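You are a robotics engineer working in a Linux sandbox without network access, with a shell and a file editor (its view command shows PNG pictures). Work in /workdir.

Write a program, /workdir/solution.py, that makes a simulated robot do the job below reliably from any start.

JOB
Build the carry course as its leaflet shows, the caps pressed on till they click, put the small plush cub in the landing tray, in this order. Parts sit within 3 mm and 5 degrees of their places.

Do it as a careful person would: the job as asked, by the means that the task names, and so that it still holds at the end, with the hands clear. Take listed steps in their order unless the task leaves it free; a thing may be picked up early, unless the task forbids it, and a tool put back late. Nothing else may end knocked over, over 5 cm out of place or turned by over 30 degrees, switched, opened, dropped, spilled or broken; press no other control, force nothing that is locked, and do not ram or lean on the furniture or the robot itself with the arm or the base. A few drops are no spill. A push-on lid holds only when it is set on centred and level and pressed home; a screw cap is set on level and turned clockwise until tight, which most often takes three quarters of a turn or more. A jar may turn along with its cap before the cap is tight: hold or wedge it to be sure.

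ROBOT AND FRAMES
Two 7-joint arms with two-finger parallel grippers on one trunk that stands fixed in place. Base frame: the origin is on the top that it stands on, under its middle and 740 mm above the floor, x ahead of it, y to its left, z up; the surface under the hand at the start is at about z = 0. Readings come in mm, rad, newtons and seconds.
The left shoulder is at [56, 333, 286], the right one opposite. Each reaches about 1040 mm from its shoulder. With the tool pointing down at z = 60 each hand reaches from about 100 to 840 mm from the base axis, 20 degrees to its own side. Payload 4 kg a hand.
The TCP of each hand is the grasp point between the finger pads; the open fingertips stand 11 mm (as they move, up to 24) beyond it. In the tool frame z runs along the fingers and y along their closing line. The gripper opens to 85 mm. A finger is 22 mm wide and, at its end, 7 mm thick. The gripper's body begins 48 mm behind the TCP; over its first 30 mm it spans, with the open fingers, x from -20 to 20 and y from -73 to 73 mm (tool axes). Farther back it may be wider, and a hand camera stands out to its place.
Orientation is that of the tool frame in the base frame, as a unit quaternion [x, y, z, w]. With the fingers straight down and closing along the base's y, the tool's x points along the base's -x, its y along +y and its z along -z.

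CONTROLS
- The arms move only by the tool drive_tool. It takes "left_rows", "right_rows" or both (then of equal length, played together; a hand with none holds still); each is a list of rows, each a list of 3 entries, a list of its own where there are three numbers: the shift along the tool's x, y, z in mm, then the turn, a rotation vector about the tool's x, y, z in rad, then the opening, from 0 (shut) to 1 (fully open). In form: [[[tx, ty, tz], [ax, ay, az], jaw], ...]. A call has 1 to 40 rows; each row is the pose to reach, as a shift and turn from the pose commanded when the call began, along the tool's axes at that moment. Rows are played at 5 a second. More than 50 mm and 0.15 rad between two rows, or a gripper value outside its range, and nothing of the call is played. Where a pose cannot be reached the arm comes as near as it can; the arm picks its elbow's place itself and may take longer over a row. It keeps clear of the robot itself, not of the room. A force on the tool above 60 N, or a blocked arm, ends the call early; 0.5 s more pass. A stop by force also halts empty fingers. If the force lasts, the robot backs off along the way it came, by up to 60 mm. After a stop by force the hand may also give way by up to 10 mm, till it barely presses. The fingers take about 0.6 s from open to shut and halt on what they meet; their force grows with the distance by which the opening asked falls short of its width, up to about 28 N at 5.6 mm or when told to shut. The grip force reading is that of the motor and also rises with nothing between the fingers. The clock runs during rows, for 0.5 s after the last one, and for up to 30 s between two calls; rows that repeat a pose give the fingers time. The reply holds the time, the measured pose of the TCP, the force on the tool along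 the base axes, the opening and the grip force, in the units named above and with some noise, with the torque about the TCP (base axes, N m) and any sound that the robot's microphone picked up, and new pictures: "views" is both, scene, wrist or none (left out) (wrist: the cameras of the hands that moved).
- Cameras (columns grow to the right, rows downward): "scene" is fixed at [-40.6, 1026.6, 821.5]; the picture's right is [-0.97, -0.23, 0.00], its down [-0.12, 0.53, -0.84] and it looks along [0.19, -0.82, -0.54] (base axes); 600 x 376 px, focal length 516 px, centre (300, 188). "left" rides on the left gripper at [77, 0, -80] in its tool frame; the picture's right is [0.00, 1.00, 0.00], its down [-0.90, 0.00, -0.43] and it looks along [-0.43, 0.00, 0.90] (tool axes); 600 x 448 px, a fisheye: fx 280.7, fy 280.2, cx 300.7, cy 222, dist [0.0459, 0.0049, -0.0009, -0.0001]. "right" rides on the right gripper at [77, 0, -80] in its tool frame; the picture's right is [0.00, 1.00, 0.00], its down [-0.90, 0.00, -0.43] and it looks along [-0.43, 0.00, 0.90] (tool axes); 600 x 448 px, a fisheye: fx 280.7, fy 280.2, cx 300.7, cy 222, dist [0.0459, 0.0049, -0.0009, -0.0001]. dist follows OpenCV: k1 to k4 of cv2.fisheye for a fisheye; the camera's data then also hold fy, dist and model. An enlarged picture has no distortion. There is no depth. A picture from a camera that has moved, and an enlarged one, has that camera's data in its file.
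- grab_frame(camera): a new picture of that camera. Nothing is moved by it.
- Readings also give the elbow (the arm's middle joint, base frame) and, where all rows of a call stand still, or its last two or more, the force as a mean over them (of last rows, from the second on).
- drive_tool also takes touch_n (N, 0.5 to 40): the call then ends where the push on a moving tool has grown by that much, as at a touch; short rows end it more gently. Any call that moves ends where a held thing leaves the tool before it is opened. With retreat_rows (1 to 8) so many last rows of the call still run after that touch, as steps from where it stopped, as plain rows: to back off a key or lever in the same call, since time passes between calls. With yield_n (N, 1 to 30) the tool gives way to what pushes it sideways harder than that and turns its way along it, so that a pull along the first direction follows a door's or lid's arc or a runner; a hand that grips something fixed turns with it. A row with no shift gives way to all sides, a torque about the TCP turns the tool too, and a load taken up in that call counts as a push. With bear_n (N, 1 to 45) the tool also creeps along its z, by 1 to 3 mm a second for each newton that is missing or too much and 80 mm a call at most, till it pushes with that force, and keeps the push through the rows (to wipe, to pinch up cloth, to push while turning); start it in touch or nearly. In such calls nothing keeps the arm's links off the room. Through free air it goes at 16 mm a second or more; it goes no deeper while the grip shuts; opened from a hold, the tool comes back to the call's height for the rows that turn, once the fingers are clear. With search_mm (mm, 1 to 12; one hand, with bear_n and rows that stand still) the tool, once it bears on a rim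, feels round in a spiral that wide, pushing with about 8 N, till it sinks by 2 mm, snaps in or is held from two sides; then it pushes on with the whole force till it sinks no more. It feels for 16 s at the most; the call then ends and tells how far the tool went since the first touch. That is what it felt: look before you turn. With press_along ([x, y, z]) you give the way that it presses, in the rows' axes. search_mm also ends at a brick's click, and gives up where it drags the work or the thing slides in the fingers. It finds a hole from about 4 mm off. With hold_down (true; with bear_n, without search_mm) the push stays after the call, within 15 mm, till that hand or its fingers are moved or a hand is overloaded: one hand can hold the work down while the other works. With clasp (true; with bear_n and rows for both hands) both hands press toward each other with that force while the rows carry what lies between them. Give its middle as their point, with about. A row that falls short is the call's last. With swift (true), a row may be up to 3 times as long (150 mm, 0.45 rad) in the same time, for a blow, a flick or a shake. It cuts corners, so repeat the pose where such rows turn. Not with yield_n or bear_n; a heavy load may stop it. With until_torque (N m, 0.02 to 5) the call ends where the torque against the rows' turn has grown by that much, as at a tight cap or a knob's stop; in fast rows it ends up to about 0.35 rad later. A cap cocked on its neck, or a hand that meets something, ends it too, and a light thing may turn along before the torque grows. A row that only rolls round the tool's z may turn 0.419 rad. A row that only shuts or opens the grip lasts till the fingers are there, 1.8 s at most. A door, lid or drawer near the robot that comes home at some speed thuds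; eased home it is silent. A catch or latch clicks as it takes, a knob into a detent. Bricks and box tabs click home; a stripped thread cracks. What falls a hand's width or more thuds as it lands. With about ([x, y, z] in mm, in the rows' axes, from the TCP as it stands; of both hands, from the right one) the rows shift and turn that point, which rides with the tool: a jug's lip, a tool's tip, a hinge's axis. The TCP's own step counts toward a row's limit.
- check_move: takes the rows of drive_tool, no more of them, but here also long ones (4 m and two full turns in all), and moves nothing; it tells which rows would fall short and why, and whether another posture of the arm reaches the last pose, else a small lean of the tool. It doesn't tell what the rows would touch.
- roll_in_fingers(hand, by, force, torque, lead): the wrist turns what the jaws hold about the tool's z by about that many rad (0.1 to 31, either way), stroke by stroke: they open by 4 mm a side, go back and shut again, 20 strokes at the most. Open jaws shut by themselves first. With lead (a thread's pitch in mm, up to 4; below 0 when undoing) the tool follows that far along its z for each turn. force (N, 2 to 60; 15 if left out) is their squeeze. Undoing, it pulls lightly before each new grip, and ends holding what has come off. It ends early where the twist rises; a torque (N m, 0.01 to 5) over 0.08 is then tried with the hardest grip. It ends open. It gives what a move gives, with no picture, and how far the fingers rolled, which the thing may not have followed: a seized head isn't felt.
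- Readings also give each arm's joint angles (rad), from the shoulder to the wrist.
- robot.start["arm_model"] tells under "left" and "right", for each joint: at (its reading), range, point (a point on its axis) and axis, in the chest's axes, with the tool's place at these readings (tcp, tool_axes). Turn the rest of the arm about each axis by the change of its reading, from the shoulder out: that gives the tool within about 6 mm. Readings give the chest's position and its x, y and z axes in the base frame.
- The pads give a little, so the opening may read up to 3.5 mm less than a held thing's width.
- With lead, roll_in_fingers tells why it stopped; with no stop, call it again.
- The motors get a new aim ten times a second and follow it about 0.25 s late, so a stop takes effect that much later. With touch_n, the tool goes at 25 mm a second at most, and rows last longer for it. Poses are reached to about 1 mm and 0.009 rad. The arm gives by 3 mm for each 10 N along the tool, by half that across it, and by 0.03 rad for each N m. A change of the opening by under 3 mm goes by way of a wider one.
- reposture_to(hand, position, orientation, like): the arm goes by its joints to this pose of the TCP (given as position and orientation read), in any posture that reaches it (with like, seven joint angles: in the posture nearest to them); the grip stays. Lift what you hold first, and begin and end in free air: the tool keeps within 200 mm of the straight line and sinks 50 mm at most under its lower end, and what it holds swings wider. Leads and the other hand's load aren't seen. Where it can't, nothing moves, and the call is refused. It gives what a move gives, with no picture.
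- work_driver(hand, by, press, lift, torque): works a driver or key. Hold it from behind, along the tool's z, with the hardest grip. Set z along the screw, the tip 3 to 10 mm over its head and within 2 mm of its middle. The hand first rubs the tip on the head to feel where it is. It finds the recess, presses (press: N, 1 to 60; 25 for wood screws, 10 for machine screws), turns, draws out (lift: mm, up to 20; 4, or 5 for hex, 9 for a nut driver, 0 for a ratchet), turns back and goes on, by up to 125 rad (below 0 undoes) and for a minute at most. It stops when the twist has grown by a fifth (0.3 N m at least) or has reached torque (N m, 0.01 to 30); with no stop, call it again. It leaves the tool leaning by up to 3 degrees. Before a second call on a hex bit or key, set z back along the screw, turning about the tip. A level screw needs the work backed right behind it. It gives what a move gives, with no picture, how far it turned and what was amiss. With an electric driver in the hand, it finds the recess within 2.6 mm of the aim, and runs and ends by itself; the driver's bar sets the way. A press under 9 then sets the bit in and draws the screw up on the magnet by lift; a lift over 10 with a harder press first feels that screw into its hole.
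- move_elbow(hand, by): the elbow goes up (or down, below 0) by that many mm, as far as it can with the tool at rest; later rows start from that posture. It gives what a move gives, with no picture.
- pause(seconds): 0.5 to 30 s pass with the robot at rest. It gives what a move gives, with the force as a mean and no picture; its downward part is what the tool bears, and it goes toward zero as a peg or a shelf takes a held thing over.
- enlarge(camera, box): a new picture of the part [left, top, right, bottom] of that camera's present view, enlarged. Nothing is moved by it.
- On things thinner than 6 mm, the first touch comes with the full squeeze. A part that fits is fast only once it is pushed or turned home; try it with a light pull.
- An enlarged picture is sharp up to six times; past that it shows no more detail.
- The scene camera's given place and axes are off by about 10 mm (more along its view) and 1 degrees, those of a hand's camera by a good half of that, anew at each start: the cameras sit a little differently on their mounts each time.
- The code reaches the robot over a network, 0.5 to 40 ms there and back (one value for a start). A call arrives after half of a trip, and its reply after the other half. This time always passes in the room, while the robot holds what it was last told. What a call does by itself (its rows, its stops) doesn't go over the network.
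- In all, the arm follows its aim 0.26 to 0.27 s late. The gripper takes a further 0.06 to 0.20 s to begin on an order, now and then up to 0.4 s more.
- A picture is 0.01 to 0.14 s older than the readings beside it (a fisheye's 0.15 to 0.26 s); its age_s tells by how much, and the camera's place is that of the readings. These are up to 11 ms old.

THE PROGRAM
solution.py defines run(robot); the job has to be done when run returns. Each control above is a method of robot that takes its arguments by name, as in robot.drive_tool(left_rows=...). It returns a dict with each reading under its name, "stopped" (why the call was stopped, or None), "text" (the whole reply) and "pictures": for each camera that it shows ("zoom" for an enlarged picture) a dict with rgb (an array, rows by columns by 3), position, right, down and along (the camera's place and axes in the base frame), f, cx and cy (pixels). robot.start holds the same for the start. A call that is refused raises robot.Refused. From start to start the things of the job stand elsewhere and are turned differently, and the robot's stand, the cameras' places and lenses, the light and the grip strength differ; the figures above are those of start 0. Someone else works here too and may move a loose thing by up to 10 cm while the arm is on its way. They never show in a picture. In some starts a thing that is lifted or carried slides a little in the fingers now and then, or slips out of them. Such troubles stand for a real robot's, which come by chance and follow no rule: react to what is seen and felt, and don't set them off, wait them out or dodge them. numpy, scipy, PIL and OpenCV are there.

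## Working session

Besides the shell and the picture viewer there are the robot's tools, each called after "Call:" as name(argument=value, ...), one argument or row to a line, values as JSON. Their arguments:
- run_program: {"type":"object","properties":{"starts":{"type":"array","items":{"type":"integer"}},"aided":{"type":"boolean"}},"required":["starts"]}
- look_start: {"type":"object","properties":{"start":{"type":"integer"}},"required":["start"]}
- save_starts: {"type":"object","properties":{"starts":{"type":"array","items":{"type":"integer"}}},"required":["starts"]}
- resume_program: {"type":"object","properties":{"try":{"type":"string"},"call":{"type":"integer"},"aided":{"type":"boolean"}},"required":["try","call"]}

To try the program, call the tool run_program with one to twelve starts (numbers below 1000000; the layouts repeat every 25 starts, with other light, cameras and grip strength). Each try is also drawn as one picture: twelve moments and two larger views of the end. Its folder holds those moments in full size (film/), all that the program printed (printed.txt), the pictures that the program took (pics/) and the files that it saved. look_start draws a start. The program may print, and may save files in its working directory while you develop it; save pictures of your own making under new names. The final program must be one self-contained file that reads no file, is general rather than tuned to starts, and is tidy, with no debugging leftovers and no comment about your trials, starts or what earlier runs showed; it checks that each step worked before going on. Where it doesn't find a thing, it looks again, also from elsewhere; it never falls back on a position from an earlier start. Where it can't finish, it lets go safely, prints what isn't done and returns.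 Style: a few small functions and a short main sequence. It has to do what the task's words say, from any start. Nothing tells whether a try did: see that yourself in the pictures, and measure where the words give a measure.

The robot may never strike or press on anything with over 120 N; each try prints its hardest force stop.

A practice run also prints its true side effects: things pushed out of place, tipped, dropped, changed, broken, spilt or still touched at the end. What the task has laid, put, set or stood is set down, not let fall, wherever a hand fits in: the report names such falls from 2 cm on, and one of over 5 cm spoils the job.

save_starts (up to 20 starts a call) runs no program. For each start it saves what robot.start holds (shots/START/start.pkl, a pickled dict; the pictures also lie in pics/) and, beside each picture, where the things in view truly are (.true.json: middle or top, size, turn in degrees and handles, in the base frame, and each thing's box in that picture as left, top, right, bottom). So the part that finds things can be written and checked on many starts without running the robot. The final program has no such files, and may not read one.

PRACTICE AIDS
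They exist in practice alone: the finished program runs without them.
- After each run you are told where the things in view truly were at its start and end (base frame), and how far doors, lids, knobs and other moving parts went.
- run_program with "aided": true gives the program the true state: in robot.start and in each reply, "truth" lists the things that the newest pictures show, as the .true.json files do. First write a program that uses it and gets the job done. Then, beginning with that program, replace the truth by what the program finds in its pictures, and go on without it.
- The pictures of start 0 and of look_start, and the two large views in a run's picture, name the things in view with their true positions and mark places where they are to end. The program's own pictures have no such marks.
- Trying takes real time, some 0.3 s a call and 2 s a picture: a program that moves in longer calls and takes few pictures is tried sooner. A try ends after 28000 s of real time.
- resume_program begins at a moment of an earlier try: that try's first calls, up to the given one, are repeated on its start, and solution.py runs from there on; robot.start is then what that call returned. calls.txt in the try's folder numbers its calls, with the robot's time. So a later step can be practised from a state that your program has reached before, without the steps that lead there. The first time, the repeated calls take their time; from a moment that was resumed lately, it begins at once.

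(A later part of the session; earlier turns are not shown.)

```bash
cd /workdir; ls; ls runs | tail -20; wc -l dev/p*.py; cat dev/build.sh dev/lg.sh
```

```text
dev
dev_v2_backup
pics
runs
shots
solution.py
start0
v
018_start35
018_start37
018_start38
018_start39
018_start40
018_start41
018_start86
019_start11
020_start50
020_start51
020_start52
020_start53
020_start55
020_start56
021_start50
021_start52
021_start53
021_start56
021_start57
021_start58
  108 dev/p1_geometry.py
  208 dev/p2_things.py
  217 dev/p3_vision.py
  176 dev/p4_arm.py
  259 dev/p5_scene.py
  234 dev/p6_job.py
 1202 total
#!/bin/bash
# usage: build.sh [final]
cd /workdir
if [ "$1" = final ]; then cat dev/p[1-9]_*.py | grep -v '#D$' > solution.py
else (cat dev/p[1-9]_*.py; echo; cat dev/dbg.py $1) > solution.py; fi
python3 -c "import solution" && wc -l solution.py
#!/bin/bash
# lg.sh RUN [pattern]: the notable lines of a run's logs
for d in /workdir/runs/$1*; do echo "== $(basename $d)"; grep -E "${2:-!!!!|shove|thud|check}" $d/log.txt | cut -c1-${W:-170}; done
```

```bash
cd /workdir; cat dev/p1_geometry.py dev/p2_things.py dev/p3_vision.py
```

```text
"""Build the carry course (posts, crossbar, caps, tray) and put the plush cub in the tray.

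Both hand cameras are first calibrated on the board. Each part is then found in a picture,
gripped where the hand has most room, measured again in the fingers, lowered by touch and
checked in its seat. Lengths are in mm and angles in rad. Poses are 4 x 4 matrices; a part's
own frame lies in the middle of its underside, z up, x along its length.
"""
from contextlib import suppress
from dataclasses import dataclass
from functools import cache
from itertools import chain, islice, product

import cv2
import numpy as np
from numpy.linalg import inv, norm
from scipy.spatial.transform import Rotation


class Trouble(Exception):
    """A step did not work out."""


class Cramped(Trouble):
    """The fingers found no room beside a thing."""


# ---------------------------------------------------------------------------- geometry

def frame(place=(0, 0, 0), turn=(0, 0, 0)):
    pose = np.eye(4)
    pose[:3, :3] = cv2.Rodrigues(np.array(turn, float))[0]
    pose[:3, 3] = place
    return pose


def level(x=0, y=0, z=0, yaw=0):
    return frame((x, y, z), (0, 0, yaw))


def downward(x, y, z, yaw, tilt=0):
    """A tool pose with the fingers down, tilted about their closing line."""
    return level(x, y, z, yaw) @ frame(turn=(0, np.pi - tilt, 0))


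def raised(pose, height):
    return level(z=height) @ pose


def backed(pose, distance):
    return pose @ level(z=-distance)


def apply(pose, points):
    return np.asarray(points, float) @ pose[:3, :3].T + pose[:3, 3]


def offset(start, end):
    """The shift and the turn from one pose to another, in the first one's axes."""
    step = inv(start) @ end
    return step[:3, 3], Rotation.from_matrix(step[:3, :3]).as_rotvec()


def apart(one, other):
    return norm(one[:3, 3] - other[:3, 3])


def heading(pose):
    return np.arctan2(-pose[0, 1], pose[1, 1])


def wrapped(angle):
    return (angle + np.pi) % (2 * np.pi) - np.pi


def between(start, end, shift=40, turn=0.12):
    """Poses on the straight way to end, at most that far from each other."""
    way, swing = offset(start, end)
    count = int(max(norm(way) / shift, norm(swing) / turn)) + 1
    return [start @ frame(way * i / count, swing * i / count) for i in range(1, count + 1)]


def rings(profile, x=0, y=0):
    """Points on a turned body, given as (radius, height) pairs."""
    around = np.linspace(0, 2 * np.pi, 48, endpoint=False)
    return np.array([(x + r * np.cos(a), y + r * np.sin(a), z) for r, z in profile for a in around])


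def block(xs, ys, zs, rounding=0):
    """Points on a block; its upright edges may be rounded off by that much more."""
    if not rounding:
        return np.array(list(product(xs, ys, zs)), float)
    return np.vstack([rings([(rounding, z) for z in zs], x, y) for x, y in product(xs, ys)])


def solid(centre, half, radius=0, turn=(0, 0, 0)):
    """Something to keep clear of: a box that is swollen by radius."""
    return frame(centre, turn), np.array(half, float), radius


def room(poses, balls, solids):
    """How far a body of balls (x, y, z, radius) stays from the solids: a row for each of its poses."""
    places, halves, radii = (np.array(column) for column in zip(*solids))
    inward = (inv(places) @ np.array(poses)[:, None])[..., :3, :]
    beyond = abs(inward[..., :3] @ balls[:, :3].T + inward[..., 3:]) - halves[..., None]
    distance = np.sqrt((np.maximum(beyond, 0) ** 2).sum(2)) + np.minimum(beyond.max(2), 0)
    return (distance - balls[:, 3]).min(2) - radii


# ---------------------------------------------------------------------------- the things

@dataclass(eq=False)
class Kind:
    """What is known of one kind of thing."""
    name: str
    solids: list            # its bulk
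    shapes: list = ()       # convex point clouds with their colours, for fitting its edges
    shows: float = 1        # the share of these edges that it does not hide itself
    sure: float = 0.45      # the share of them that has to be found
    mixups: list = ()       # how a fit of it may be off
    patches: list = ()      # (colour, x, y, half length, half width, weight), seen from above
    patch_height: float = 0
    yaws: tuple = (0,)      # the turns in which the patches are tried
    rests: tuple = (level(),)   # how it may lie where the patches show
    holds: list = ()        # (x, y, yaw) of the fingers on it
    tip_heights: tuple = ()
    openings: tuple = ()
    shut: float = 0         # the opening that is asked for to hold it
    width: float = 0        # between the fingers that hold it
    release: float = 0      # the opening that lets it go in its seat
    depth: float = 0        # how far it slides into its seat
    sag: float = 0          # extra room under it, in case it slides down in the fingers
    alike: tuple = (0, np.pi)   # turns that leave it looking the same
    count: int = 1

    def points(self, pose):
        return apply(pose, np.vstack([cloud for cloud, _ in self.shapes]))

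    def balls(self, pose):
        """Its bulk as balls (x, y, z, radius)."""
        balls = []
        for place, half, radius in self.solids:
            spread = [np.linspace(-h, h, int(h / 8) + 1 + (h > 0)) for h in half]
            balls += [(*point, radius) for point in apply(pose @ place, block(*spread))]
        return np.array(balls)


@dataclass(eq=False)
class Thing:
    kind: Kind
    pose: np.ndarray
    seated: bool = False

    def solids(self):
        return [(self.pose @ pose, half, radius) for pose, half, radius in self.kind.solids]


def turns(step, start=0, end=360):
    return tuple(np.radians(np.arange(start, end, step)))


def lying(middle, radius, yaw):
    """A turned part on its side, its own x pointing down."""
    return level(yaw=yaw) @ frame((-middle, 0, radius), (0, np.pi / 2, 0))


ROUND = turns(30)


BOARD = Kind(
    "board",
    solids=[solid((0, 0, 8), (90, 210, 8))]
    + [solid((x, 0, 14), (0, 0, 14), 14) for x in (-58, 58)]
    + [solid((x, -125, 16), (0, 0, 15), 4) for x in (-66, 66)],
    shapes=[(block((-90, 90), (-210, 210), (16,)), None),
            (block((-42.2, 42.2), (63.2, 183), (16,), 14), "green"),
            (np.array([(-10.2, -28.5, 16), (10.2, -28.5, 16), (0, -45, 16)]), "dark")]
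    + [(rings([(19.1, 16), (19.1, 17), (12.5, 40)], x), "dark") for x in (-58, 58)],
    patches=[("green", 0, 123, 54, 72, 0.6), ("wood", 0, -85, 88, 123, 0.6),
             ("wood", -73, 123, 15, 85, 0.1), ("wood", 73, 123, 15, 85, 0.1),
             ("wood", -100, 0, 8, 210, -0.2), ("wood", 100, 0, 8, 210, -0.2)],
    patch_height=16, yaws=turns(5))

HOLDER = Kind(
    "post holder",
    solids=[solid((0, 0, 11), (60, 22, 11))],
    shapes=[(block((-60, 60), (-22, 22), heights), None) for heights in ((22,), (0, 22))],
    patches=[("wood", 0, 0, 58, 19, 1), ("wood", 0, -33, 58, 7, -0.5), ("wood", 0, 33, 58, 7, -0.5),
             ("wood", -70, 0, 6, 19, -0.2), ("wood", 70, 0, 6, 19, -0.2)],
    patch_height=19, yaws=turns(6, 0, 180))

LEAFLET = Kind(
    "leaflet",
    solids=[solid((48, 0, 133), (0, 225, 141), 5, (0, 0.35, 0)),
            solid((145, 0, 133), (0, 225, 141), 5, (0, -0.35, 0))],
    patches=[("white", 9, 0, 8, 205, 1), ("table", -12, 0, 9, 205, 0.3), ("white", -12, 0, 9, 205, -1),
             ("white", 9, -228, 8, 12, -0.2), ("white", 9, 228, 8, 12, -0.2)],
    yaws=turns(2, -44, 46))

POST = Kind(
    "post",
    solids=[solid((0, 0, 65), (0, 0, 58), 8)],
    shapes=[(rings([(7.2, 0), (8, 0.8), (8, 105.2)]), None), (rings([(7.9, 105.4)]), None),
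            (rings([(3.95, 106), (3.95, 129), (3, 130)]), None)],
    sure=0.6,
    mixups=[level(0, y, 53 + z) @ frame((x, 0, 0), (0, pitch, 0)) @ frame(turn=(flip, 0, 0)) @ level(z=-53)
            for flip, y, z, (x, pitch) in product((0, np.pi), (0, -5, 5), (0, -8, 8, -16, 16),
                                                  ((0, 0), *product((-8, 8), (-0.15, 0.15))))],
    patches=[("steel", 0, 0, 54, 6, 1.3), ("steel", 0, -17, 50, 5, -0.6), ("steel", 0, 17, 50, 5, -0.6),
             ("steel", -85, 0, 12, 6, -0.3), ("steel", 85, 0, 12, 6, -0.3)],
    patch_height=10, yaws=turns(4, 0, 180),
    rests=[lying(middle, 8, yaw) for middle in (48, 60) for yaw in (0, np.pi)]
    + [level(x) for x in (-54, -42, -30, 30, 42, 54)],
    holds=[(0, 0, yaw) for yaw in ROUND]
    + [(x, x * roll, roll + yaw) for x, roll in ((-8.5, 0), (-4.5, 0), (-7, -0.2), (-7, 0.2)) for yaw in (0, np.pi)],
    tip_heights=(72, 52, 32, 84, 8), openings=(38, 24), width=16, release=36, depth=24, sag=40, alike=ROUND, count=2)

BAR = Kind(
    "crossbar",
    solids=[solid((0, 0, 6), (75, 11, 6))],
    shapes=[(block((-75, 75), (-11, 11), (0, 12)), "striped")]
    + [(block((14 * s, 40 * s), (-11, 11), (12,)), "white") for s in (-1, 1)]
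    + [(rings([(4.5, 12)], x), None) for x in (-58, 58)],
    patches=[("red", x, 0, 13, 9, 0.25) for x in (-57, 0, 57)]
    + [("white", x, 0, 11, 9, 0.2) for x in (-27, 27)]
    + [("red", x, 0, 9, 9, -0.3) for x in (-27, 27)],
    patch_height=10, yaws=turns(5, 0, 180),
    holds=[(x, 0, yaw) for x in range(-45, 46, 15) for yaw in (0, np.pi)],
    tip_heights=(2, 5), openings=(38, 27), width=22, release=38, depth=25)

CAP = Kind(
    "cap",
    solids=[solid((0, 0, 11), (0, 0, 3), 11)],
    shapes=[(rings([(10.5, 0)] + [(4 + 6.5 * np.cos(a), 14.5 + 7.5 * np.sin(a)) for a in turns(15, 0, 91)]),
             "yellow")],
    patches=[("yellow", 0, 0, 8, 8, 1.2), ("yellow", 0, 0, 24, 24, -1)], patch_height=13,
    rests=[level()] + [lying(11, 10.5, yaw) for yaw in turns(45)],
    holds=[(0, 0, yaw) for yaw in turns(15)] + [(-6, 0, yaw) for yaw in (0, np.pi)],
    tip_heights=(4, 8), openings=(37, 27), width=21, release=37, depth=13, alike=ROUND, count=2)

TRAY = Kind(
    "tray",
    solids=[solid((0, 0, 2), (75, 54, 2)), solid((0, 0, 2), (13, 79, 2))]
    + [solid((x, 0, 17), (1.5, 54, 17)) for x in (-73.5, 73.5)]
    + [solid((0, y, 17), (75, 1.5, 17)) for y in (-52.5, 52.5)],
    shapes=[(np.vstack([block((-65.3, 65.3), (-43.6, 43.6), heights, rounding)
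                        for heights, rounding in (((0,), 6), ((4, 33.8), 10))]), "orange")]
    + [(block((-13, 13), (54 * s, 78.5 * s), (4,)), "orange") for s in (-1, 1)]
    + [(rings([(4.6, 4)], 0, y), None) for y in (-66, 66)],
    shows=0.65,
    patches=[("orange", 0, 0, 72, 51, 1.6), ("orange", 0, 0, 92, 70, -1)],
    patch_height=22, yaws=turns(5, 0, 180),
    holds=[(x, y, yaw) for x in (-73.5, 73.5) for y in (0, -20, 20) for yaw in (-np.pi / 2, np.pi / 2)],
    tip_heights=(9,), openings=(26,), width=3, release=24, depth=18)

CUB = Kind(
    "cub",
    solids=[solid((-5, 0, 22), (25, 5, 0), 27), solid((17, 0, 15), (5, 30, 0), 14)],
    patches=[("white", -27, 0, 18, 18, 0.5), ("blue", 15, 0, 11, 30, 0.7), ("white", 42, 0, 8, 17, 0.2),
             ("blue", -25, 0, 18, 30, -0.3)],
    patch_height=28, yaws=turns(6),
    holds=[(-12, 0, yaw) for yaw in (0, np.pi)], tip_heights=(8, 16), openings=(85, 68),
    shut=22, width=22, release=64, depth=30)

# Places in the board's frame and in the holder's.
POST_SEATS = [level(x, 0, 16) for x in (58, -58)]
BAR_SEAT = level(0, 0, 121)
CAP_SEATS = [level(x, 0, 133) for x in (58, -58)]
TRAY_SEAT = level(0, -125, 16, np.pi / 2)
CUB_SEAT = raised(TRAY_SEAT, 4)
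HOLDER_HOLES = [level(x, 0, 4) for x in (32, -32)]

# The robot's own columns, and its camera mast with foot and bracket.
ROBOT_SOLIDS = [solid((60, y, z), (0, 0, half), radius) for y in (-330, 330)
                for z, half, radius in ((80, 120, 48), (270, 20, 68))] + [
    solid((0, 0, 20), (0, 0, 20), 52), solid((-5, 0, 95), (78, 26, 16)),
    solid((-75, 0, 500), (0, 0, 420), 25, (0, -0.2, 0))]
TABLE = solid((0, 0, -50), (2000, 2000, 50))
BOOKS = solid((0, 0, -36), (2000, 2000, 50))        # the height of what else may lie on it


WIDE_OPEN = 85
PALM = solid((0, 0, -98), (20, 73, 50))


@cache
def hand_balls(opening):
    """The hand and the wrist as balls in the tool frame, the bulky ones with a margin."""
    balls = [(0, 0, -95, 46), (0, 0, -130, 50), (0, 0, -170, 55), (0, 0, -215, 55), (0, 0, -260, 55),
             (0, 0, -310, 68), (85, 0, -93, 32), (55, 0, -105, 24), (-45, 0, -110, 36),
             (60, -25, -160, 34), (60, 25, -160, 34)]
    for side in (-1, 1):
        pad = side * opening / 2
        for x, (z, thick) in product((-11, 0, 11), ((24, 7), (18, 12), (11, 13), (3, 15), (-5, 18), (-14, 22))):
            balls += [(x, pad, z, 0), (x, pad + side * thick, z, 0)]
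        balls += [(0, pad + side * 14, -30, 20), (0, side * (40 + 0.15 * opening), -60, 25)]
    return np.array(balls, float)


def hand_shapes(gap):
    """The parts of the hand that its camera sees, as convex clouds in the tool frame."""
    tip = 23 - 12 * (gap / WIDE_OPEN) ** 3
    shapes = [block((-20, 20), (-45, 45), (-56, -78))]
    for side in (-1, 1):
        pad = side * (gap / 2 - 0.4)
        shapes += [block((-11, 11), (pad, pad + 8 * side), (tip, tip - 38)),
                   np.vstack([block((-11, 11), (pad + 2 * side, pad + 18 * side), (tip - 24, tip - 38)),
                              block((-18, 18), (12 * side, (45 + gap / 5) * side), (-56,))])]
    return shapes


def loaded_balls(kind, grip):
    """The same for a hand that holds a part."""
    return np.vstack([hand_balls(kind.width)] + [kind.balls(inv(grip) @ level(z=-z)) for z in {0, kind.sag}])



# ---------------------------------------------------------------------------- seeing

CELL = 3
PLAN = np.dstack(np.meshgrid(np.arange(-201, 700, CELL), np.arange(-651, 652, CELL), indexing="ij"))
TABLE_COLOUR = np.array([135, 150, 160], np.float32)
HUES = {    # middle and half range of the hue in degrees, least and most saturation
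    "red": (2, 12, 0.35, 2), "orange": (22, 6.5, 0.45, 2), "wood": (34, 5.5, 0.35, 2),
    "yellow": (51, 11, 0.28, 2), "green": (125, 30, 0.3, 2), "blue": (217, 15, 0.55, 2),
    "table": (205, 35, 0.07, 0.35)}
GREYS = {"white": (-0.04, 110), "steel": (-0.11, 60)}      # least warmth and least brightness
# How far a guess may be off, along and about three axes.
FLAT = (30, 30, 0, 0, 0, 0.3)
LOOSE = (30, 30, 10, 0.2, 0.2, 0.3)
LENS = (6, 6, 6, 0.012, 0.012, 0.012, 0.003)


def likeness(rgb, colour):
    """How much each colour looks like the named one, from 0 to 1."""
    def above(value, limit, soft):
        return np.clip(0.5 + (value - limit) / soft, 0, 1)

    if colour == "striped":
        return np.maximum(likeness(rgb, "red"), likeness(rgb, "white"))
    hue, saturation, value = cv2.split(cv2.cvtColor(np.nan_to_num(rgb), cv2.COLOR_RGB2HSV))
    if colour == "dark":
        return above(95, value, 40) * above(0.5, saturation, 0.2) * np.isfinite(rgb[..., 0])
    if colour in GREYS:
        warmth = np.nan_to_num(rgb[..., 0] - rgb[..., 2]) / (value + 1)
        return (above(0.28, saturation, 0.1) * above(warmth, GREYS[colour][0], 0.06)
                * above(value, GREYS[colour][1], 30))
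    middle, spread, least, most = HUES[colour]
    return (above(spread, abs((hue - middle + 180) % 360 - 180), 4) * above(value, 35, 20)
            * above(saturation, least, least / 2) * above(most, saturation, 0.1))


class Camera:
    """What is learnt of a hand camera: its colour cast, and how it truly sits and magnifies."""

    def __init__(self):
        self.gain = np.ones(3, np.float32)
        self.error = np.zeros(7)


class View:
    """One picture of a hand camera."""

    def __init__(self, picture, camera, given=None):
        self.data, self.camera, self.given = picture, camera, given
        if given is None:
            axes = np.array([picture[axis] for axis in ("right", "down", "along")]).T
            self.given = frame(picture["position"], Rotation.from_matrix(axes).as_rotvec())
        self.rgb = cv2.GaussianBlur(picture["rgb"].astype(np.float32), (0, 0), 0.8)

    def eye(self):
        return self.given @ frame(self.camera.error[:3], self.camera.error[3:6])

    def project(self, points):
        data, seen = self.data, apply(inv(self.eye()), points)
        if "dist" in data:
            aside = np.hypot(seen[..., 0], seen[..., 1]) + 1e-9
            angle = np.arctan2(aside, seen[..., 2])
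            scale = angle * np.polyval([*data["dist"][::-1], 1], np.minimum(angle, 1.3) ** 2) / aside
        else:
            scale = 1 / np.maximum(seen[..., 2], 1e-3)
        focal = np.array([data["f"], data.get("fy", data["f"])]) * (1 + self.camera.error[6])
        return seen[..., :2] * scale[..., None] * focal + (data["cx"], data["cy"])

    def colours(self, pixels):
        """The colours at a table of pixel places; nan outside the picture."""
        found = cv2.remap(self.rgb, pixels.astype(np.float32), None, cv2.INTER_LINEAR,
                          borderValue=(np.nan,) * 3)
        if "dist" in self.data:
            found[norm(pixels - (self.data["cx"], self.data["cy"]), axis=-1) > 310] = np.nan
        return found * self.camera.gain

    def in_sight(self, points):
        """The share of the points that lie in the picture and are not hidden by the hand."""
        return np.isfinite(self.colours(self.project(points)[None])).mean()

    def blank(self, cloud):
        """Leave out what a convex thing covers."""
        cv2.fillConvexPoly(self.rgb, cv2.convexHull(self.project(cloud).astype(np.int32)), (np.nan,) * 3)

    def plan(self, height, screens=()):
        """The picture as a map of the level plane at that height, without what the screens hide."""
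        plan = self.colours(self.project(np.dstack([PLAN, np.full(PLAN.shape[:2], height)])))
        eye = self.eye()[:3, 3]
        for pose, half, radius in screens:
            rays = apply(pose, block(*np.outer(half + radius, (-1, 1)))) - eye
            shade = eye[:2] + rays[:, :2] * (eye[2] - height) / np.maximum(-rays[:, 2:], 30)
            cells = (shade - PLAN[0, 0])[:, ::-1] / CELL
            cv2.fillConvexPoly(plan, cv2.convexHull(cells.astype(np.int32)), (np.nan,) * 3)
        return plan

    def balance(self):
        """Take the camera's colour cast from the table top."""
        rgb = self.plan(0)[(abs(PLAN - (250, 0)) < (200, 430)).all(-1)]
        grey = rgb[(rgb.max(1) > 50) & (rgb.min(1) > 0.6 * rgb.max(1))]
        self.camera.gain = self.camera.gain * TABLE_COLOUR / np.median(grey, axis=0)


def stencil(patches, yaw):
    """Weights that add up a turned pattern of patches, one table for each colour."""
    size = int(max(np.hypot(abs(x) + a, abs(y) + b) for _, x, y, a, b, _ in patches) / CELL) + 1
    cells = np.dstack(np.mgrid[-size:size + 1, -size:size + 1]) * CELL @ level(yaw=yaw)[:2, :2]
    tables = {}
    for colour, x, y, length, width, weight in patches:
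        cover = np.clip(((length, width) - abs(cells - (x, y))) / CELL + 0.5, 0, 1).prod(-1)
        tables[colour] = tables.get(colour, 0) + weight * cover / cover.sum()
    return tables


def matches(view, kind, floor=0, screens=(), near=None):
    """Level poses at which the kind's pattern shows in the view, the best first."""
    plan = view.plan(floor + kind.patch_height, screens)
    maps = {colour: likeness(plan, colour) for colour in {patch[0] for patch in kind.patches}}
    scores = np.array([sum(cv2.filter2D(maps[colour], -1, table, borderType=cv2.BORDER_CONSTANT)
                           for colour, table in stencil(kind.patches, yaw).items()) for yaw in kind.yaws])
    best = scores.max(0)
    if near is not None:
        best[norm(PLAN - near[:2, 3], axis=-1) > 30] = 0
    for _ in range(6):
        cell = np.unravel_index(best.argmax(), best.shape)
        if best[cell] < 0.5:
            return
        yield level(*PLAN[cell], floor, kind.yaws[scores[:, cell[0], cell[1]].argmax()])
        best[norm(PLAN - PLAN[cell], axis=-1) < (20 if kind is CAP else 45)] = 0


def outline(cloud, eye):
    """Points on a convex cloud's outline as seen from eye, and the outline's direction at each."""
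    towards = Rotation.align_vectors([(0, 0, 1)], [cloud.mean(0) - eye])[0]
    rays = towards.apply(cloud - eye)
    flat = 1000 * rays[:, :2] / np.maximum(rays[:, 2:], 1)
    corners = cloud[cv2.convexHull(flat.astype(np.float32), returnPoints=False).ravel()]
    sides = np.roll(corners, -1, axis=0) - corners
    lengths = norm(sides, axis=1)
    ends = np.cumsum(lengths)
    along = np.linspace(0, ends[-1], int(np.clip(ends[-1] / 1.5, 24, 160)) + 2)[1:-1]
    side = np.searchsorted(ends, along)
    ways = sides[side] / lengths[side, None]
    return corners[side] + ways * (along - ends[side] + lengths[side])[:, None], ways


def edges(view, cloud, colour, pose, reach):
    """Look up to reach mm across a shape's outline for its edge.

    Gives rows of: the point on the shape (3), the edge's pixel (2), the outward direction (2)
    and whether an edge was found. Points outside the picture are left out.
    """
    eye = apply(inv(pose), view.eye()[:3, 3])
    points, ways = outline(cloud, eye)
    pixels = view.project(apply(pose, points))
    along = view.project(apply(pose, points + 0.1 * ways)) - pixels
    outward = along[:, ::-1] * (1, -1) / (norm(along, axis=1, keepdims=True) + 1e-9)
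    span = int(np.clip(reach * view.data["f"] / norm(cloud.mean(0) - eye), 2, 60))
    steps = np.arange(-span - 3, span + 4)
    rgb = view.colours(pixels[:, None] + steps[:, None] * outward[:, None])
    change = np.nan_to_num(norm(rgb[:, 2:] - rgb[:, :-2], axis=2))
    before, middle, after = change[:, 1:-3], change[:, 2:-2], change[:, 3:-1]
    strength = middle * (middle >= before) * (middle >= after)
    if colour:
        inside = likeness(rgb, colour)
        strength *= inside[:, :-6] - inside[:, 6:] > 0.4
    rows = np.arange(len(points))
    best = (np.sqrt(strength) / (1 + (steps[3:-3] / span) ** 2)).argmax(1)
    a, b, c = before[rows, best], middle[rows, best], after[rows, best]
    across = best - span + np.clip((c - a) / (2 * (2 * b - a - c) + 1e-6), -0.5, 0.5)
    found = np.c_[points, pixels + across[:, None] * outward, outward, strength[rows, best] > 5]
    return found[np.isfinite(rgb[:, span + 3, 0])]


def fit(views, kind, guess, slack, pivot=None, reach=8):
    """Move a guessed pose till the kind's shapes lie on the edges in the views.

    slack tells how far the guess may be off along and about the pivot's axes; seven more values
    let the camera's error be learnt too. Gives the pose and the share of outline that was found.
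    """
    camera, pivot = views[0].camera, level(*kind.points(guess).mean(0)) if pivot is None else pivot
    scales, first_error = np.r_[slack, np.zeros(13 - len(slack))], camera.error
    basis = np.diag(scales)[scales > 0]

    def state(x):
        change = x @ basis
        camera.error = first_error + change[6:]
        return pivot @ frame(change[:3], change[3:6]) @ inv(pivot) @ guess

    def misfit(x):
        pose = state(x)
        return np.concatenate([((view.project(apply(pose, e[:, :3])) - e[:, 3:5]) * e[:, 5:7]).sum(1)
                               for view, e in zip(views, seen)])

    x = np.zeros(len(basis))
    for reach in np.geomspace(reach, 0.8, 5):
        seen = [np.vstack([edges(view, *shape, state(x), reach) for shape in kind.shapes]) for view in views]
        found = np.concatenate([e[:, 7] for e in seen])
        zoom = np.concatenate([np.full(len(e), view.data["f"] / apart(view.eye(), guess))
                               for view, e in zip(views, seen)])
        spread = np.maximum(0.35 * reach * zoom, 0.6)
        for _ in range(3):
            miss = misfit(x)
            slopes = np.array([misfit(x + 1e-3 * unit) - miss for unit in np.eye(len(x))]) / 1e-3
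            weights = found / (spread ** 2 + miss ** 2) / 4
            x -= np.linalg.solve(slopes * weights @ slopes.T + np.eye(len(x)), slopes * weights @ miss + x)
    share = (found * (abs(misfit(x)) < np.maximum(0.5 * zoom, 1))).sum() / max(len(found), 30) / kind.shows
    pose = state(x)
    if kind.alike is ROUND:     # its turn about its own axis does not show
        pose[:3, :3] = Rotation.align_vectors([pose[:3, 2]], [guess[:3, 2]])[0].as_matrix() @ guess[:3, :3]
    return pose, share


def best_fit(views, kind, guesses, slack, pivot=None, reach=8):
    """The best of several fits: pose, share and the guess it came from. The first guess is favoured."""
    fits = [(*fit(views, kind, guess, slack, pivot, reach), guess) for guess in guesses]
    return max(fits, key=lambda found: found[1] + 0.04 * (found is fits[0]))
```

```bash
cd /workdir; cat dev/p4_arm.py dev/p5_scene.py
```

```text
# ---------------------------------------------------------------------------- moving

MARGIN = 22         # room that the hand keeps on its way


class Arm:
    """One arm with its hand, its camera and what it holds."""

    def __init__(self, robot, side):
        self.robot, self.side, self.camera = robot, side, Camera()
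        self.sign = 1 if side == "left" else -1
        self.shoulder = np.array([60, 330 * self.sign, 286])
        self.opening, self.board = WIDE_OPEN, None
        self.held = self.grip = None        # the kind of thing in the hand, and the tool's pose on it
        self.heard = ""                     # since the fingers last moved
        self.read(robot.start)
        self.aim = self.pose
        self.sample = robot.start["pictures"][side]
        self.mount = inv(self.pose) @ View(self.sample, self.camera).given

    def read(self, reply):
        turn = Rotation.from_quat(reply[f"{self.side}_orientation"]).as_rotvec()
        self.pose = frame(reply[f"{self.side}_position"], turn)
        self.gap, self.squeeze = reply[f"{self.side}_finger_gap"], reply[f"{self.side}_grasp_force"]
        self.heard += str(reply.get("heard", ""))
        self.roll = self.sign * reply[f"{self.side}_joint angles"][6]

    def rows(self, poses):
        rows, last = [], np.zeros(3)
        for pose in poses:
            shift, turn = offset(self.aim, pose)
            if norm(turn - last) > np.pi:
                turn *= 1 - 2 * np.pi / norm(turn)
            rows.append([shift.tolist(), turn.tolist(), self.opening / WIDE_OPEN])
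            last = turn
        return {f"{self.side}_rows": rows}

    def can_follow(self, poses):
        picked = np.unique(np.linspace(0, len(poses) - 1, 40).round().astype(int))
        try:
            text = self.robot.check_move(**self.rows([poses[i] for i in picked]))["text"]
        except self.robot.Refused as refusal:
            note("check refused", refusal)  #D
            return False
        if "fall short" in text: note("check", text)  #D
        return "fall short" not in text

    def drive(self, poses, **touch):
        """Go through the poses. With touch_n a touch may end the move; tells whether one did."""
        for first in range(0, len(poses), 18):
            some = poses[first:first + 18]
            reply = self.robot.drive_tool(**self.rows(some), **touch)
            self.read(reply)
            short = reply["stopped"] or apart(self.pose, some[-1]) > 12
            self.aim = self.pose if short else some[-1]
            if self.held and (self.gap < 1.2 or self.squeeze < 1):
                name, self.held = self.held.name, None
                raise Trouble(f"the {name} is not in the fingers")
            if short and touch:
                return True
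            if short:
                raise Trouble(f"the {self.side} arm did not get through")
        return False

    def move(self, pose, step=20, **touch):
        return self.drive(between(self.aim, pose, step), **touch)

    def settle(self, pose):
        """Move to a pose, and make up for what the arm falls short by."""
        if self.move(pose, 5, touch_n=6):
            return
        for _ in range(3):
            miss = pose[:2, 3] - self.pose[:2, 3]
            if norm(miss) < 0.8:
                break
            self.drive([level(*0.6 * miss) @ self.aim] * 2)

    def set_opening(self, opening):
        self.held, self.heard, self.opening = None, "", min(opening, WIDE_OPEN)
        try:
            self.drive([self.aim])
        except Trouble:     # a slip may be reported a call late
            self.drive([self.aim])

    def look(self, points=None):
        """A picture taken at rest: the whole view, or enlarged round the points."""
        self.drive([self.aim] * 3)
        if points is None:
            picture = self.robot.grab_frame(camera=self.side)["pictures"][self.side]
        else:
            pixels = View(self.sample, self.camera, self.pose @ self.mount).project(points)
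            low, high = pixels.min(0), pixels.max(0)
            half = np.clip((high - low).max() / 2 + 20, 55, 200)
            middle = np.clip((low + high) / 2, half, np.array(self.sample["rgb"].shape[1::-1]) - half)
            box = [int(value) for value in (*(middle - half), *(middle + half))]
            picture = self.robot.enlarge(camera=self.side, box=box)["pictures"]["zoom"]
        view = View(picture, self.camera)
        for cloud in hand_shapes(self.gap):
            view.blank(apply(self.pose, cloud))
        return view

    def balls(self):
        """The hand and its load as balls in the tool frame."""
        return loaded_balls(self.held, self.grip) if self.held else hand_balls(self.opening)

    def azimuth(self, pose):
        """The direction from the shoulder; behind the column it is counted round the outer side."""
        x, y, _ = pose[:3, 3] - self.shoulder
        return wrapped(np.arctan2(y, x) - self.sign * 0.8) + self.sign * 0.8

    def roll_at(self, pose):
        """The last joint's angle at that pose with the elbow up, mirrored for the right arm."""
        return wrapped(np.pi + self.azimuth(backed(pose, 310)) - heading(pose))

    def slack(self, poses):
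        """How far the poses keep from the near and the far end of the arm's reach."""
        stretch = norm(np.array(poses)[:, :3] @ (0, 0, -310, 1) - self.shoulder, axis=1)
        return min(stretch.min() - 250, 722 - stretch.max())

    def swing(self, start, end, roll):
        """Poses round the arm's column from start to end, turning the way that the wrist can."""
        ends = np.array([(norm(pose[:2, 3] - self.shoulder[:2]), self.azimuth(pose), pose[2, 3])
                         for pose in (start, end)])
        change = ends[1] - ends[0]
        yaw = roll + change[1] - wrapped(roll + change[1] - heading(end) + heading(start))
        rest = offset(start, level(yaw=-yaw) @ end)[1]
        count = int(max(norm(change * (1, ends[:, 0].max(), 1)) / 40, (abs(yaw) + norm(rest)) / 0.13)) + 1
        poses = []
        for share in np.arange(1, count + 1) / count:
            radius, azimuth, height = ends[0] + share * change
            poses.append(level(yaw=share * yaw) @ start @ frame(turn=share * rest))
            poses[-1][:3, 3] = (self.shoulder[0] + radius * np.cos(azimuth),
                                self.shoulder[1] + radius * np.sin(azimuth), height)
        return poses

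    def routes(self, start, end, roll, balls, solids):
        """Clear ways up from start, round the column and down to end; the lowest first."""
        solids = solids + [BOOKS]
        ends = room([start, end], balls, solids).min(1)
        for height in (0, *range(int(min(start[2, 3], end[2, 3])) + 35, 420, 35)):
            first, last = (raised(pose, max(0, height - pose[2, 3])) for pose in (start, end))
            route = between(start, first) + self.swing(first, last, roll) + between(last, end)
            away = norm(np.array(route)[:, None, :2, 3] - (start[:2, 3], end[:2, 3]), axis=2)
            needed = np.minimum((ends + 0.25 * away).min(1) - 3, MARGIN)
            if self.slack(route) > 0 and (room(route, balls, solids).min(1) > needed).all():
                yield route

    def travel(self, end, solids):
        """Go to a pose by a clear way; the last stretch is felt for."""
        for route in islice(self.routes(self.aim, end, self.roll, self.balls(), solids), 4):
            if self.can_follow(route):
                self.drive(route[:-1])
                if self.drive(route[-1:], touch_n=8):
                    raise Trouble(f"the {self.side} hand met something on its way")
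                return
        raise Trouble(f"the {self.side} arm finds no clear way")

    def go_high(self, pose, solids):
        """Rise above everything and go to a high pose, with the elbow up."""
        if apart(self.pose, pose) < 5:
            return
        self.aim = self.pose
        if self.aim[2, 3] < pose[2, 3] - 15:
            rise = between(self.aim, raised(self.aim, pose[2, 3] - self.aim[2, 3]))
            if not self.can_follow(rise):
                with suppress(Trouble):
                    self.travel(pose, solids)
            with suppress(Trouble):
                self.move(raised(self.aim, pose[2, 3] - self.aim[2, 3]), 40)
        self.set_opening(WIDE_OPEN)
        like = [-self.sign * self.azimuth(pose), 0.2, 0, 1.6, 0, 1.3, self.sign * self.roll_at(pose)]
        self.read(self.robot.reposture_to(hand=self.side, position=pose[:3, 3].tolist(), like=like,
                                          orientation=Rotation.from_matrix(pose[:3, :3]).as_quat().tolist()))
        self.aim = pose


# ---------------------------------------------------------------------------- finding things

# High places to look from: side, x, y and heading. The first of each side is its usual one.
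LOOKOUTS = [("left", 400, 150, np.pi), ("right", 400, -150, np.pi), ("right", 300, -430, np.pi),
            ("left", 250, 130, np.pi), ("left", 330, 450, np.pi), ("right", 200, 60, 2.5),
            ("left", 60, 640, -1.9), ("left", 480, 330, np.pi), ("right", 480, -330, np.pi)]
HIGH = 350


def thorough_fit(views, kind, guesses, slack):
    """The best fit from the guesses; while it is poor, it is tried again from poses round about."""
    pose, share, _ = best_fit(views, kind, guesses, slack)
    for _ in range(2):
        others = [other for other in (pose @ mixup for mixup in kind.mixups)
                  if slack is LOOSE or np.allclose(other[2], pose[2])]
        if others and share < 0.75:
            pose, share, _ = best_fit(views, kind, others, slack, reach=4)
    return pose, share


def locate(arm, kind, guesses):
    """Just how a thing lies, from two high views and some guesses; None if it is not there."""
    points, start = np.vstack([kind.points(guess) for guess in guesses]), arm.aim
    views = [arm.look(points)]
    first, share, _ = best_fit(views, kind, guesses, LOOSE)
    note("  first", kind.name, guesses[0], first, share)  #D
    if share < 0.4 or views[0].in_sight(kind.points(first)) < 0.7:
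        return None
    arm.move(level(-80, 80 * arm.sign) @ start, 40)
    views.append(arm.look(points))
    arm.move(start, 40)
    ray = views[0].eye()[:3, 3] - first[:3, 3]
    nearer = [level(*ray / ray[2] * rise) @ first for rise in (-14, 0, 14, 28)]
    propped, share = thorough_fit(views, kind, guesses + nearer, LOOSE)
    resting, resting_share = thorough_fit(views, kind, guesses, FLAT)
    note("located", kind.name, propped, share, resting, resting_share)  #D
    if resting_share > max(0.78 * share, kind.sure):
        return resting
    return propped if share > kind.sure else None


class Bench:
    """The two arms, and the things that they have seen on the table."""

    def __init__(self, robot):
        self.arms = {side: Arm(robot, side) for side in ("right", "left")}
        self.things = []

    def waiting(self, kind):
        return [thing for thing in self.things if thing.kind is kind and not thing.seated]

    def all_known(self, kind):
        return sum(thing.kind is kind for thing in self.things) == kind.count

    def record(self, kind, pose):
        """Take a thing into the list, in place of the nearest one known or else the one seen longest ago."""
        known = self.waiting(kind)
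        same = [thing for thing in known if apart(thing.pose, pose) < 18]
        if same or self.all_known(kind):
            self.things.remove((same + known)[0])
        self.things.append(Thing(kind, pose))
        return self.things[-1]

    def solids(self, without=None):
        return [TABLE] + ROBOT_SOLIDS + [s for thing in self.things if thing is not without for s in thing.solids()]

    def park(self, arm):
        arm.go_high(downward(290, 480 * arm.sign, HIGH, np.pi), self.solids())

    def go_to(self, side, x, y, yaw):
        for arm in self.arms.values():
            if arm.side != side:
                self.park(arm)
        self.arms[side].go_high(downward(x, y, HIGH, yaw), self.solids())
        return self.arms[side]

    def call(self, arm):
        self.go_to(*next(lookout for lookout in LOOKOUTS if lookout[0] == arm.side))

    def floor(self, pose):
        """The height of what lies under a pose: the board or the table."""
        on_board = any((abs(apply(inv(board.pose), pose[:3, 3])[:2]) < (90, 210)).all()
                       for board in self.waiting(BOARD))
        return 16 * on_board

    def screens(self, kind):
        """What hides the table and could be taken for a thing of that kind."""
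        tall = [thing for thing in self.things if thing.kind is LEAFLET or thing.seated and thing.kind is not TRAY]
        return ROBOT_SOLIDS + [solid for thing in tall if kind is not LEAFLET for solid in thing.solids()]

    def spots(self, view, kind):
        """Places on the table or the board at which a view seems to show a thing of that kind."""
        if not kind.holds:
            return matches(view, kind, 0, self.screens(kind))
        return (pose for floor in (0, 16) for pose in matches(view, kind, floor, self.screens(kind))
                if floor == self.floor(pose) and apart(view.eye(), pose) < (540 if kind in (TRAY, CUB, POST) else 750))

    def notice(self, view, kind):
        """Bring the list of things of one kind up to date with a view."""
        missing = kind.count - sum(thing.kind is kind and thing.seated for thing in self.things)
        fits = (fit([view], kind, spot, FLAT) if kind.shapes else (spot, 1) for spot in self.spots(view, kind))
        seen = [self.record(kind, pose) for pose, _ in islice((f for f in fits if f[1] > kind.sure), missing)]
        for thing in seen: note("sight", kind.name, thing.pose)  #D
        return seen

    def search(self, arm, view, kind, hints):
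        """Look closely at each place where a thing of that kind may be, and give the first that is there."""
        if not (kind.shapes and kind.holds):
            return next(iter(self.notice(view, kind)), None)
        known = [[thing.pose] for thing in self.waiting(kind)[::-1]]
        spots = ([spot @ rest for rest in kind.rests] for spot in self.spots(view, kind))
        trusted = kind is not CAP and self.all_known(kind)
        for guesses in chain([[hint] for hint in hints], *((known, spots) if trusted else (spots, known))):
            pose = locate(arm, kind, guesses)
            if pose is not None and all(apart(pose, thing.pose) > 9 for thing in self.things if thing.seated):
                return self.record(kind, pose)
        return None

    def find(self, kind, side="left", hints=()):
        """Look from one high place after another till a thing of that kind is found."""
        first = next(lookout for lookout in LOOKOUTS if lookout[0] == side)
        for lookout in sorted(LOOKOUTS, key=lambda lookout: lookout is not first):
            arm = self.go_to(*lookout)
            view = arm.look()
            view.balance()
            for other in (BAR, CAP, TRAY, CUB) if kind.holds else ():
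                self.notice(view, other)
            thing = self.search(arm, view, kind, hints)
            if thing:
                return thing
        raise Trouble(f"the {kind.name} was not found")


def calibrate(bench, arm):
    """Learn how the hand camera sits, and just where the board is, from four views of it."""
    bench.find(LEAFLET, arm.side)
    board = bench.find(BOARD, arm.side)
    bench.call(arm)
    views = [arm.look(BOARD.points(board.pose))]
    for along, height, turn in ((-110, 170, -1.5), (0, 100, 0), (70, 200, 1.5)):
        spot = board.pose @ level(y=along * arm.sign)
        arm.travel(downward(*spot[:2, 3], height, arm.azimuth(spot) + np.pi + turn * arm.sign), bench.solids())
        views.append(arm.look(apply(spot, block((-90, 90), (-90, 90), (16,)))))
    arm.board = board.pose
    for reach in (20, 8, 4):
        arm.board, share, _ = best_fit(views, BOARD, [arm.board], FLAT + LENS, reach=reach)
    note("calibrated", arm.side, arm.board, share, (arm.camera.error * [1, 1, 1, 1e3, 1e3, 1e3, 1e3]), arm.camera.gain)  #D
    if share < 0.7:
        raise Trouble(f"the {arm.side} camera could not be calibrated on the board")
    board.pose = arm.board


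# ---------------------------------------------------------------------------- choosing a grip

TILTS = np.radians([0] + [sense * tilt for tilt in (12, 24, 36, 46, 56, 70, 90) for sense in (-1, 1)])

LEANS = [(0.3, 0), (-0.3, 0), (0, 0.3), (0, -0.3)]


def hover(kind, pose):
    """Where the hand waits before a grip and after it."""
    return backed(pose, 85 if kind in (POST, CUB) else 60)


def lifted(pose):
    return backed(raised(pose, 28), 32)


def above_seat(kind, pose):
    return raised(pose, kind.depth + kind.sag + 26)


@cache
def grips(kind):
    """Tool poses on a part, each with its opening and with how much less well it holds."""
    found = []
    for (x, y, yaw), tilt, (rank, tip) in product(kind.holds, TILTS, enumerate(kind.tip_heights)):
        grip = backed(downward(x, y, tip + 10 * np.cos(tilt) + 11 * abs(np.sin(tilt)), yaw, tilt), 14)
        aside = abs(y if kind is TRAY else x) * (1 if kind.alike is ROUND else 0.08)
        if room([inv(grip)], kind.balls(level()), [PALM]).min() > 2:
            found += [(grip, opening, 3 * rank + 1.5 * narrow + aside) for narrow, opening in enumerate(kind.openings)]
    return found


def awkwardness(arm, kind, pose, opening, solids):
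    """How tight a pose is for the hand, the arm's reach and its wrist; infinite if it can't be."""
    waiting, tilt = hover(kind, pose), np.arccos(np.clip(-pose[2, 2], -1, 1))
    if tilt > 0.87:
        return np.inf
    slack, roll = arm.slack([pose, waiting, raised(lifted(pose), 30)]), abs(arm.roll_at(pose))
    if slack < 0 or roll > 2.85:
        return np.inf
    poses = [pose, backed(pose, 15), backed(pose, 35), waiting, lifted(pose), raised(waiting, 70)]
    clear = room(poses, hand_balls(opening), solids).min(0)
    if clear.min() < 0.5:
        return np.inf
    return np.maximum(20 / (clear + 1) - 0.6, 0).sum() + 40 / (slack + 10) + 2 * max(roll - 1.8, 0) + 3 * tilt


def best_end(arm, kind, seats, grip, solids):
    """Of several poses for a held thing, the one that suits the hand best, with its cost."""
    costs = [awkwardness(arm, kind, seat @ grip, kind.release, solids) + 0.3 * abs(arm.roll_at(seat @ grip))
             for seat in seats]
    return min(costs), seats[np.argmin(costs)]


def plans(arm, thing, seats, solids):
    """Ways for an arm to take a thing to one of the seats: (cost, grip, opening, seat), the best first."""
    kind, found = thing.kind, []
    picks = [(cost + awkwardness(arm, kind, thing.pose @ grip, opening, solids), grip, opening)
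             for grip, opening, cost in grips(kind)]
    for cost, grip, opening in sorted((pick for pick in picks if pick[0] < np.inf), key=lambda pick: pick[0])[:60]:
        extra, end = best_end(arm, kind, seats, grip, solids)
        if extra < np.inf:
            found.append((cost + extra, grip, opening, end))
    return sorted(found, key=lambda plan: plan[0])


def choose(bench, thing, seat):
    """The best arm, grip, opening and seat pose for which the whole way is clear and in reach, if any."""
    kind, solids = thing.kind, bench.solids(without=thing)
    offers = {arm: plans(arm, thing, [arm.board @ seat @ level(yaw=yaw) for yaw in kind.alike], solids)
              for arm in bench.arms.values()}
    note("offers", [(a.side, len(o), round(float(o[0][0]), 1) if o else None) for a, o in offers.items()])  #D
    for arm in sorted((arm for arm in offers if offers[arm]),
                      key=lambda arm: offers[arm][0][0] + 2 * (apart(arm.pose, thing.pose) > 600)):
        bench.call(arm)
        for cost, grip, opening, end in offers[arm][:30]:
            pose = thing.pose @ grip
            there = next(arm.routes(arm.aim, hover(kind, pose), arm.roll, hand_balls(opening), bench.solids()), None)
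            carry = next(arm.routes(lifted(pose), above_seat(kind, end @ grip), arm.roll_at(pose),
                                    loaded_balls(kind, grip), solids), None)
            if there and carry and arm.can_follow(there + [pose] * 2 + carry + [end @ grip]):
                note("chosen", arm.side, cost, pose, end @ grip, opening)  #D
                return arm, grip, opening, end
            note("   no", cost, pose, bool(there), bool(carry))  #D
    return None


def shoves(arm, thing, solids):
    """Ways to push or drag a thing into the open with shut fingers: (cost, first pose, last pose, dragged)."""
    balls = thing.kind.balls(thing.pose)
    bottom, top = (balls[:, 2] - balls[:, 3]).min(), (balls[:, 2] + balls[:, 3]).max()
    if top - bottom > 70:       # it would topple
        return
    for yaw, share in product(turns(15), (0.3, 0.5, 0.73, 1)):
        line = level(*balls.mean(0)[:2], bottom + share * (top - bottom), yaw)
        along, aside, _ = apply(inv(line), balls[:, :3]).T
        behind = (along - balls[:, 3])[abs(aside) < 12 + balls[:, 3]].min() - 16
        behind, stroke = (-8, 35) if share == 1 else (behind, 55)
        way = [level(*line[:3, 0] * distance) for distance in np.linspace(0, stroke, 6)]
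        free = room(way, balls, solids[1:]).min(1)
        if free.min() < min(free[0], 0) - 0.5 or free[-1] < free[0] + 3:
            continue
        for sense, lean in product((0, np.pi), [(0, 0, 0)] + [(*tilt, 0) for tilt in LEANS]):
            first = line @ frame((behind, 0, 11 * norm(lean)), lean) @ downward(0, 0, 24, sense)
            tight = max(awkwardness(arm, thing.kind, step @ first, 0, solids) for step in way[::5])
            yield tight + 8 * share + 20 * norm(lean) - min(free[-1], 30), first, way[-1] @ first, share == 1
```

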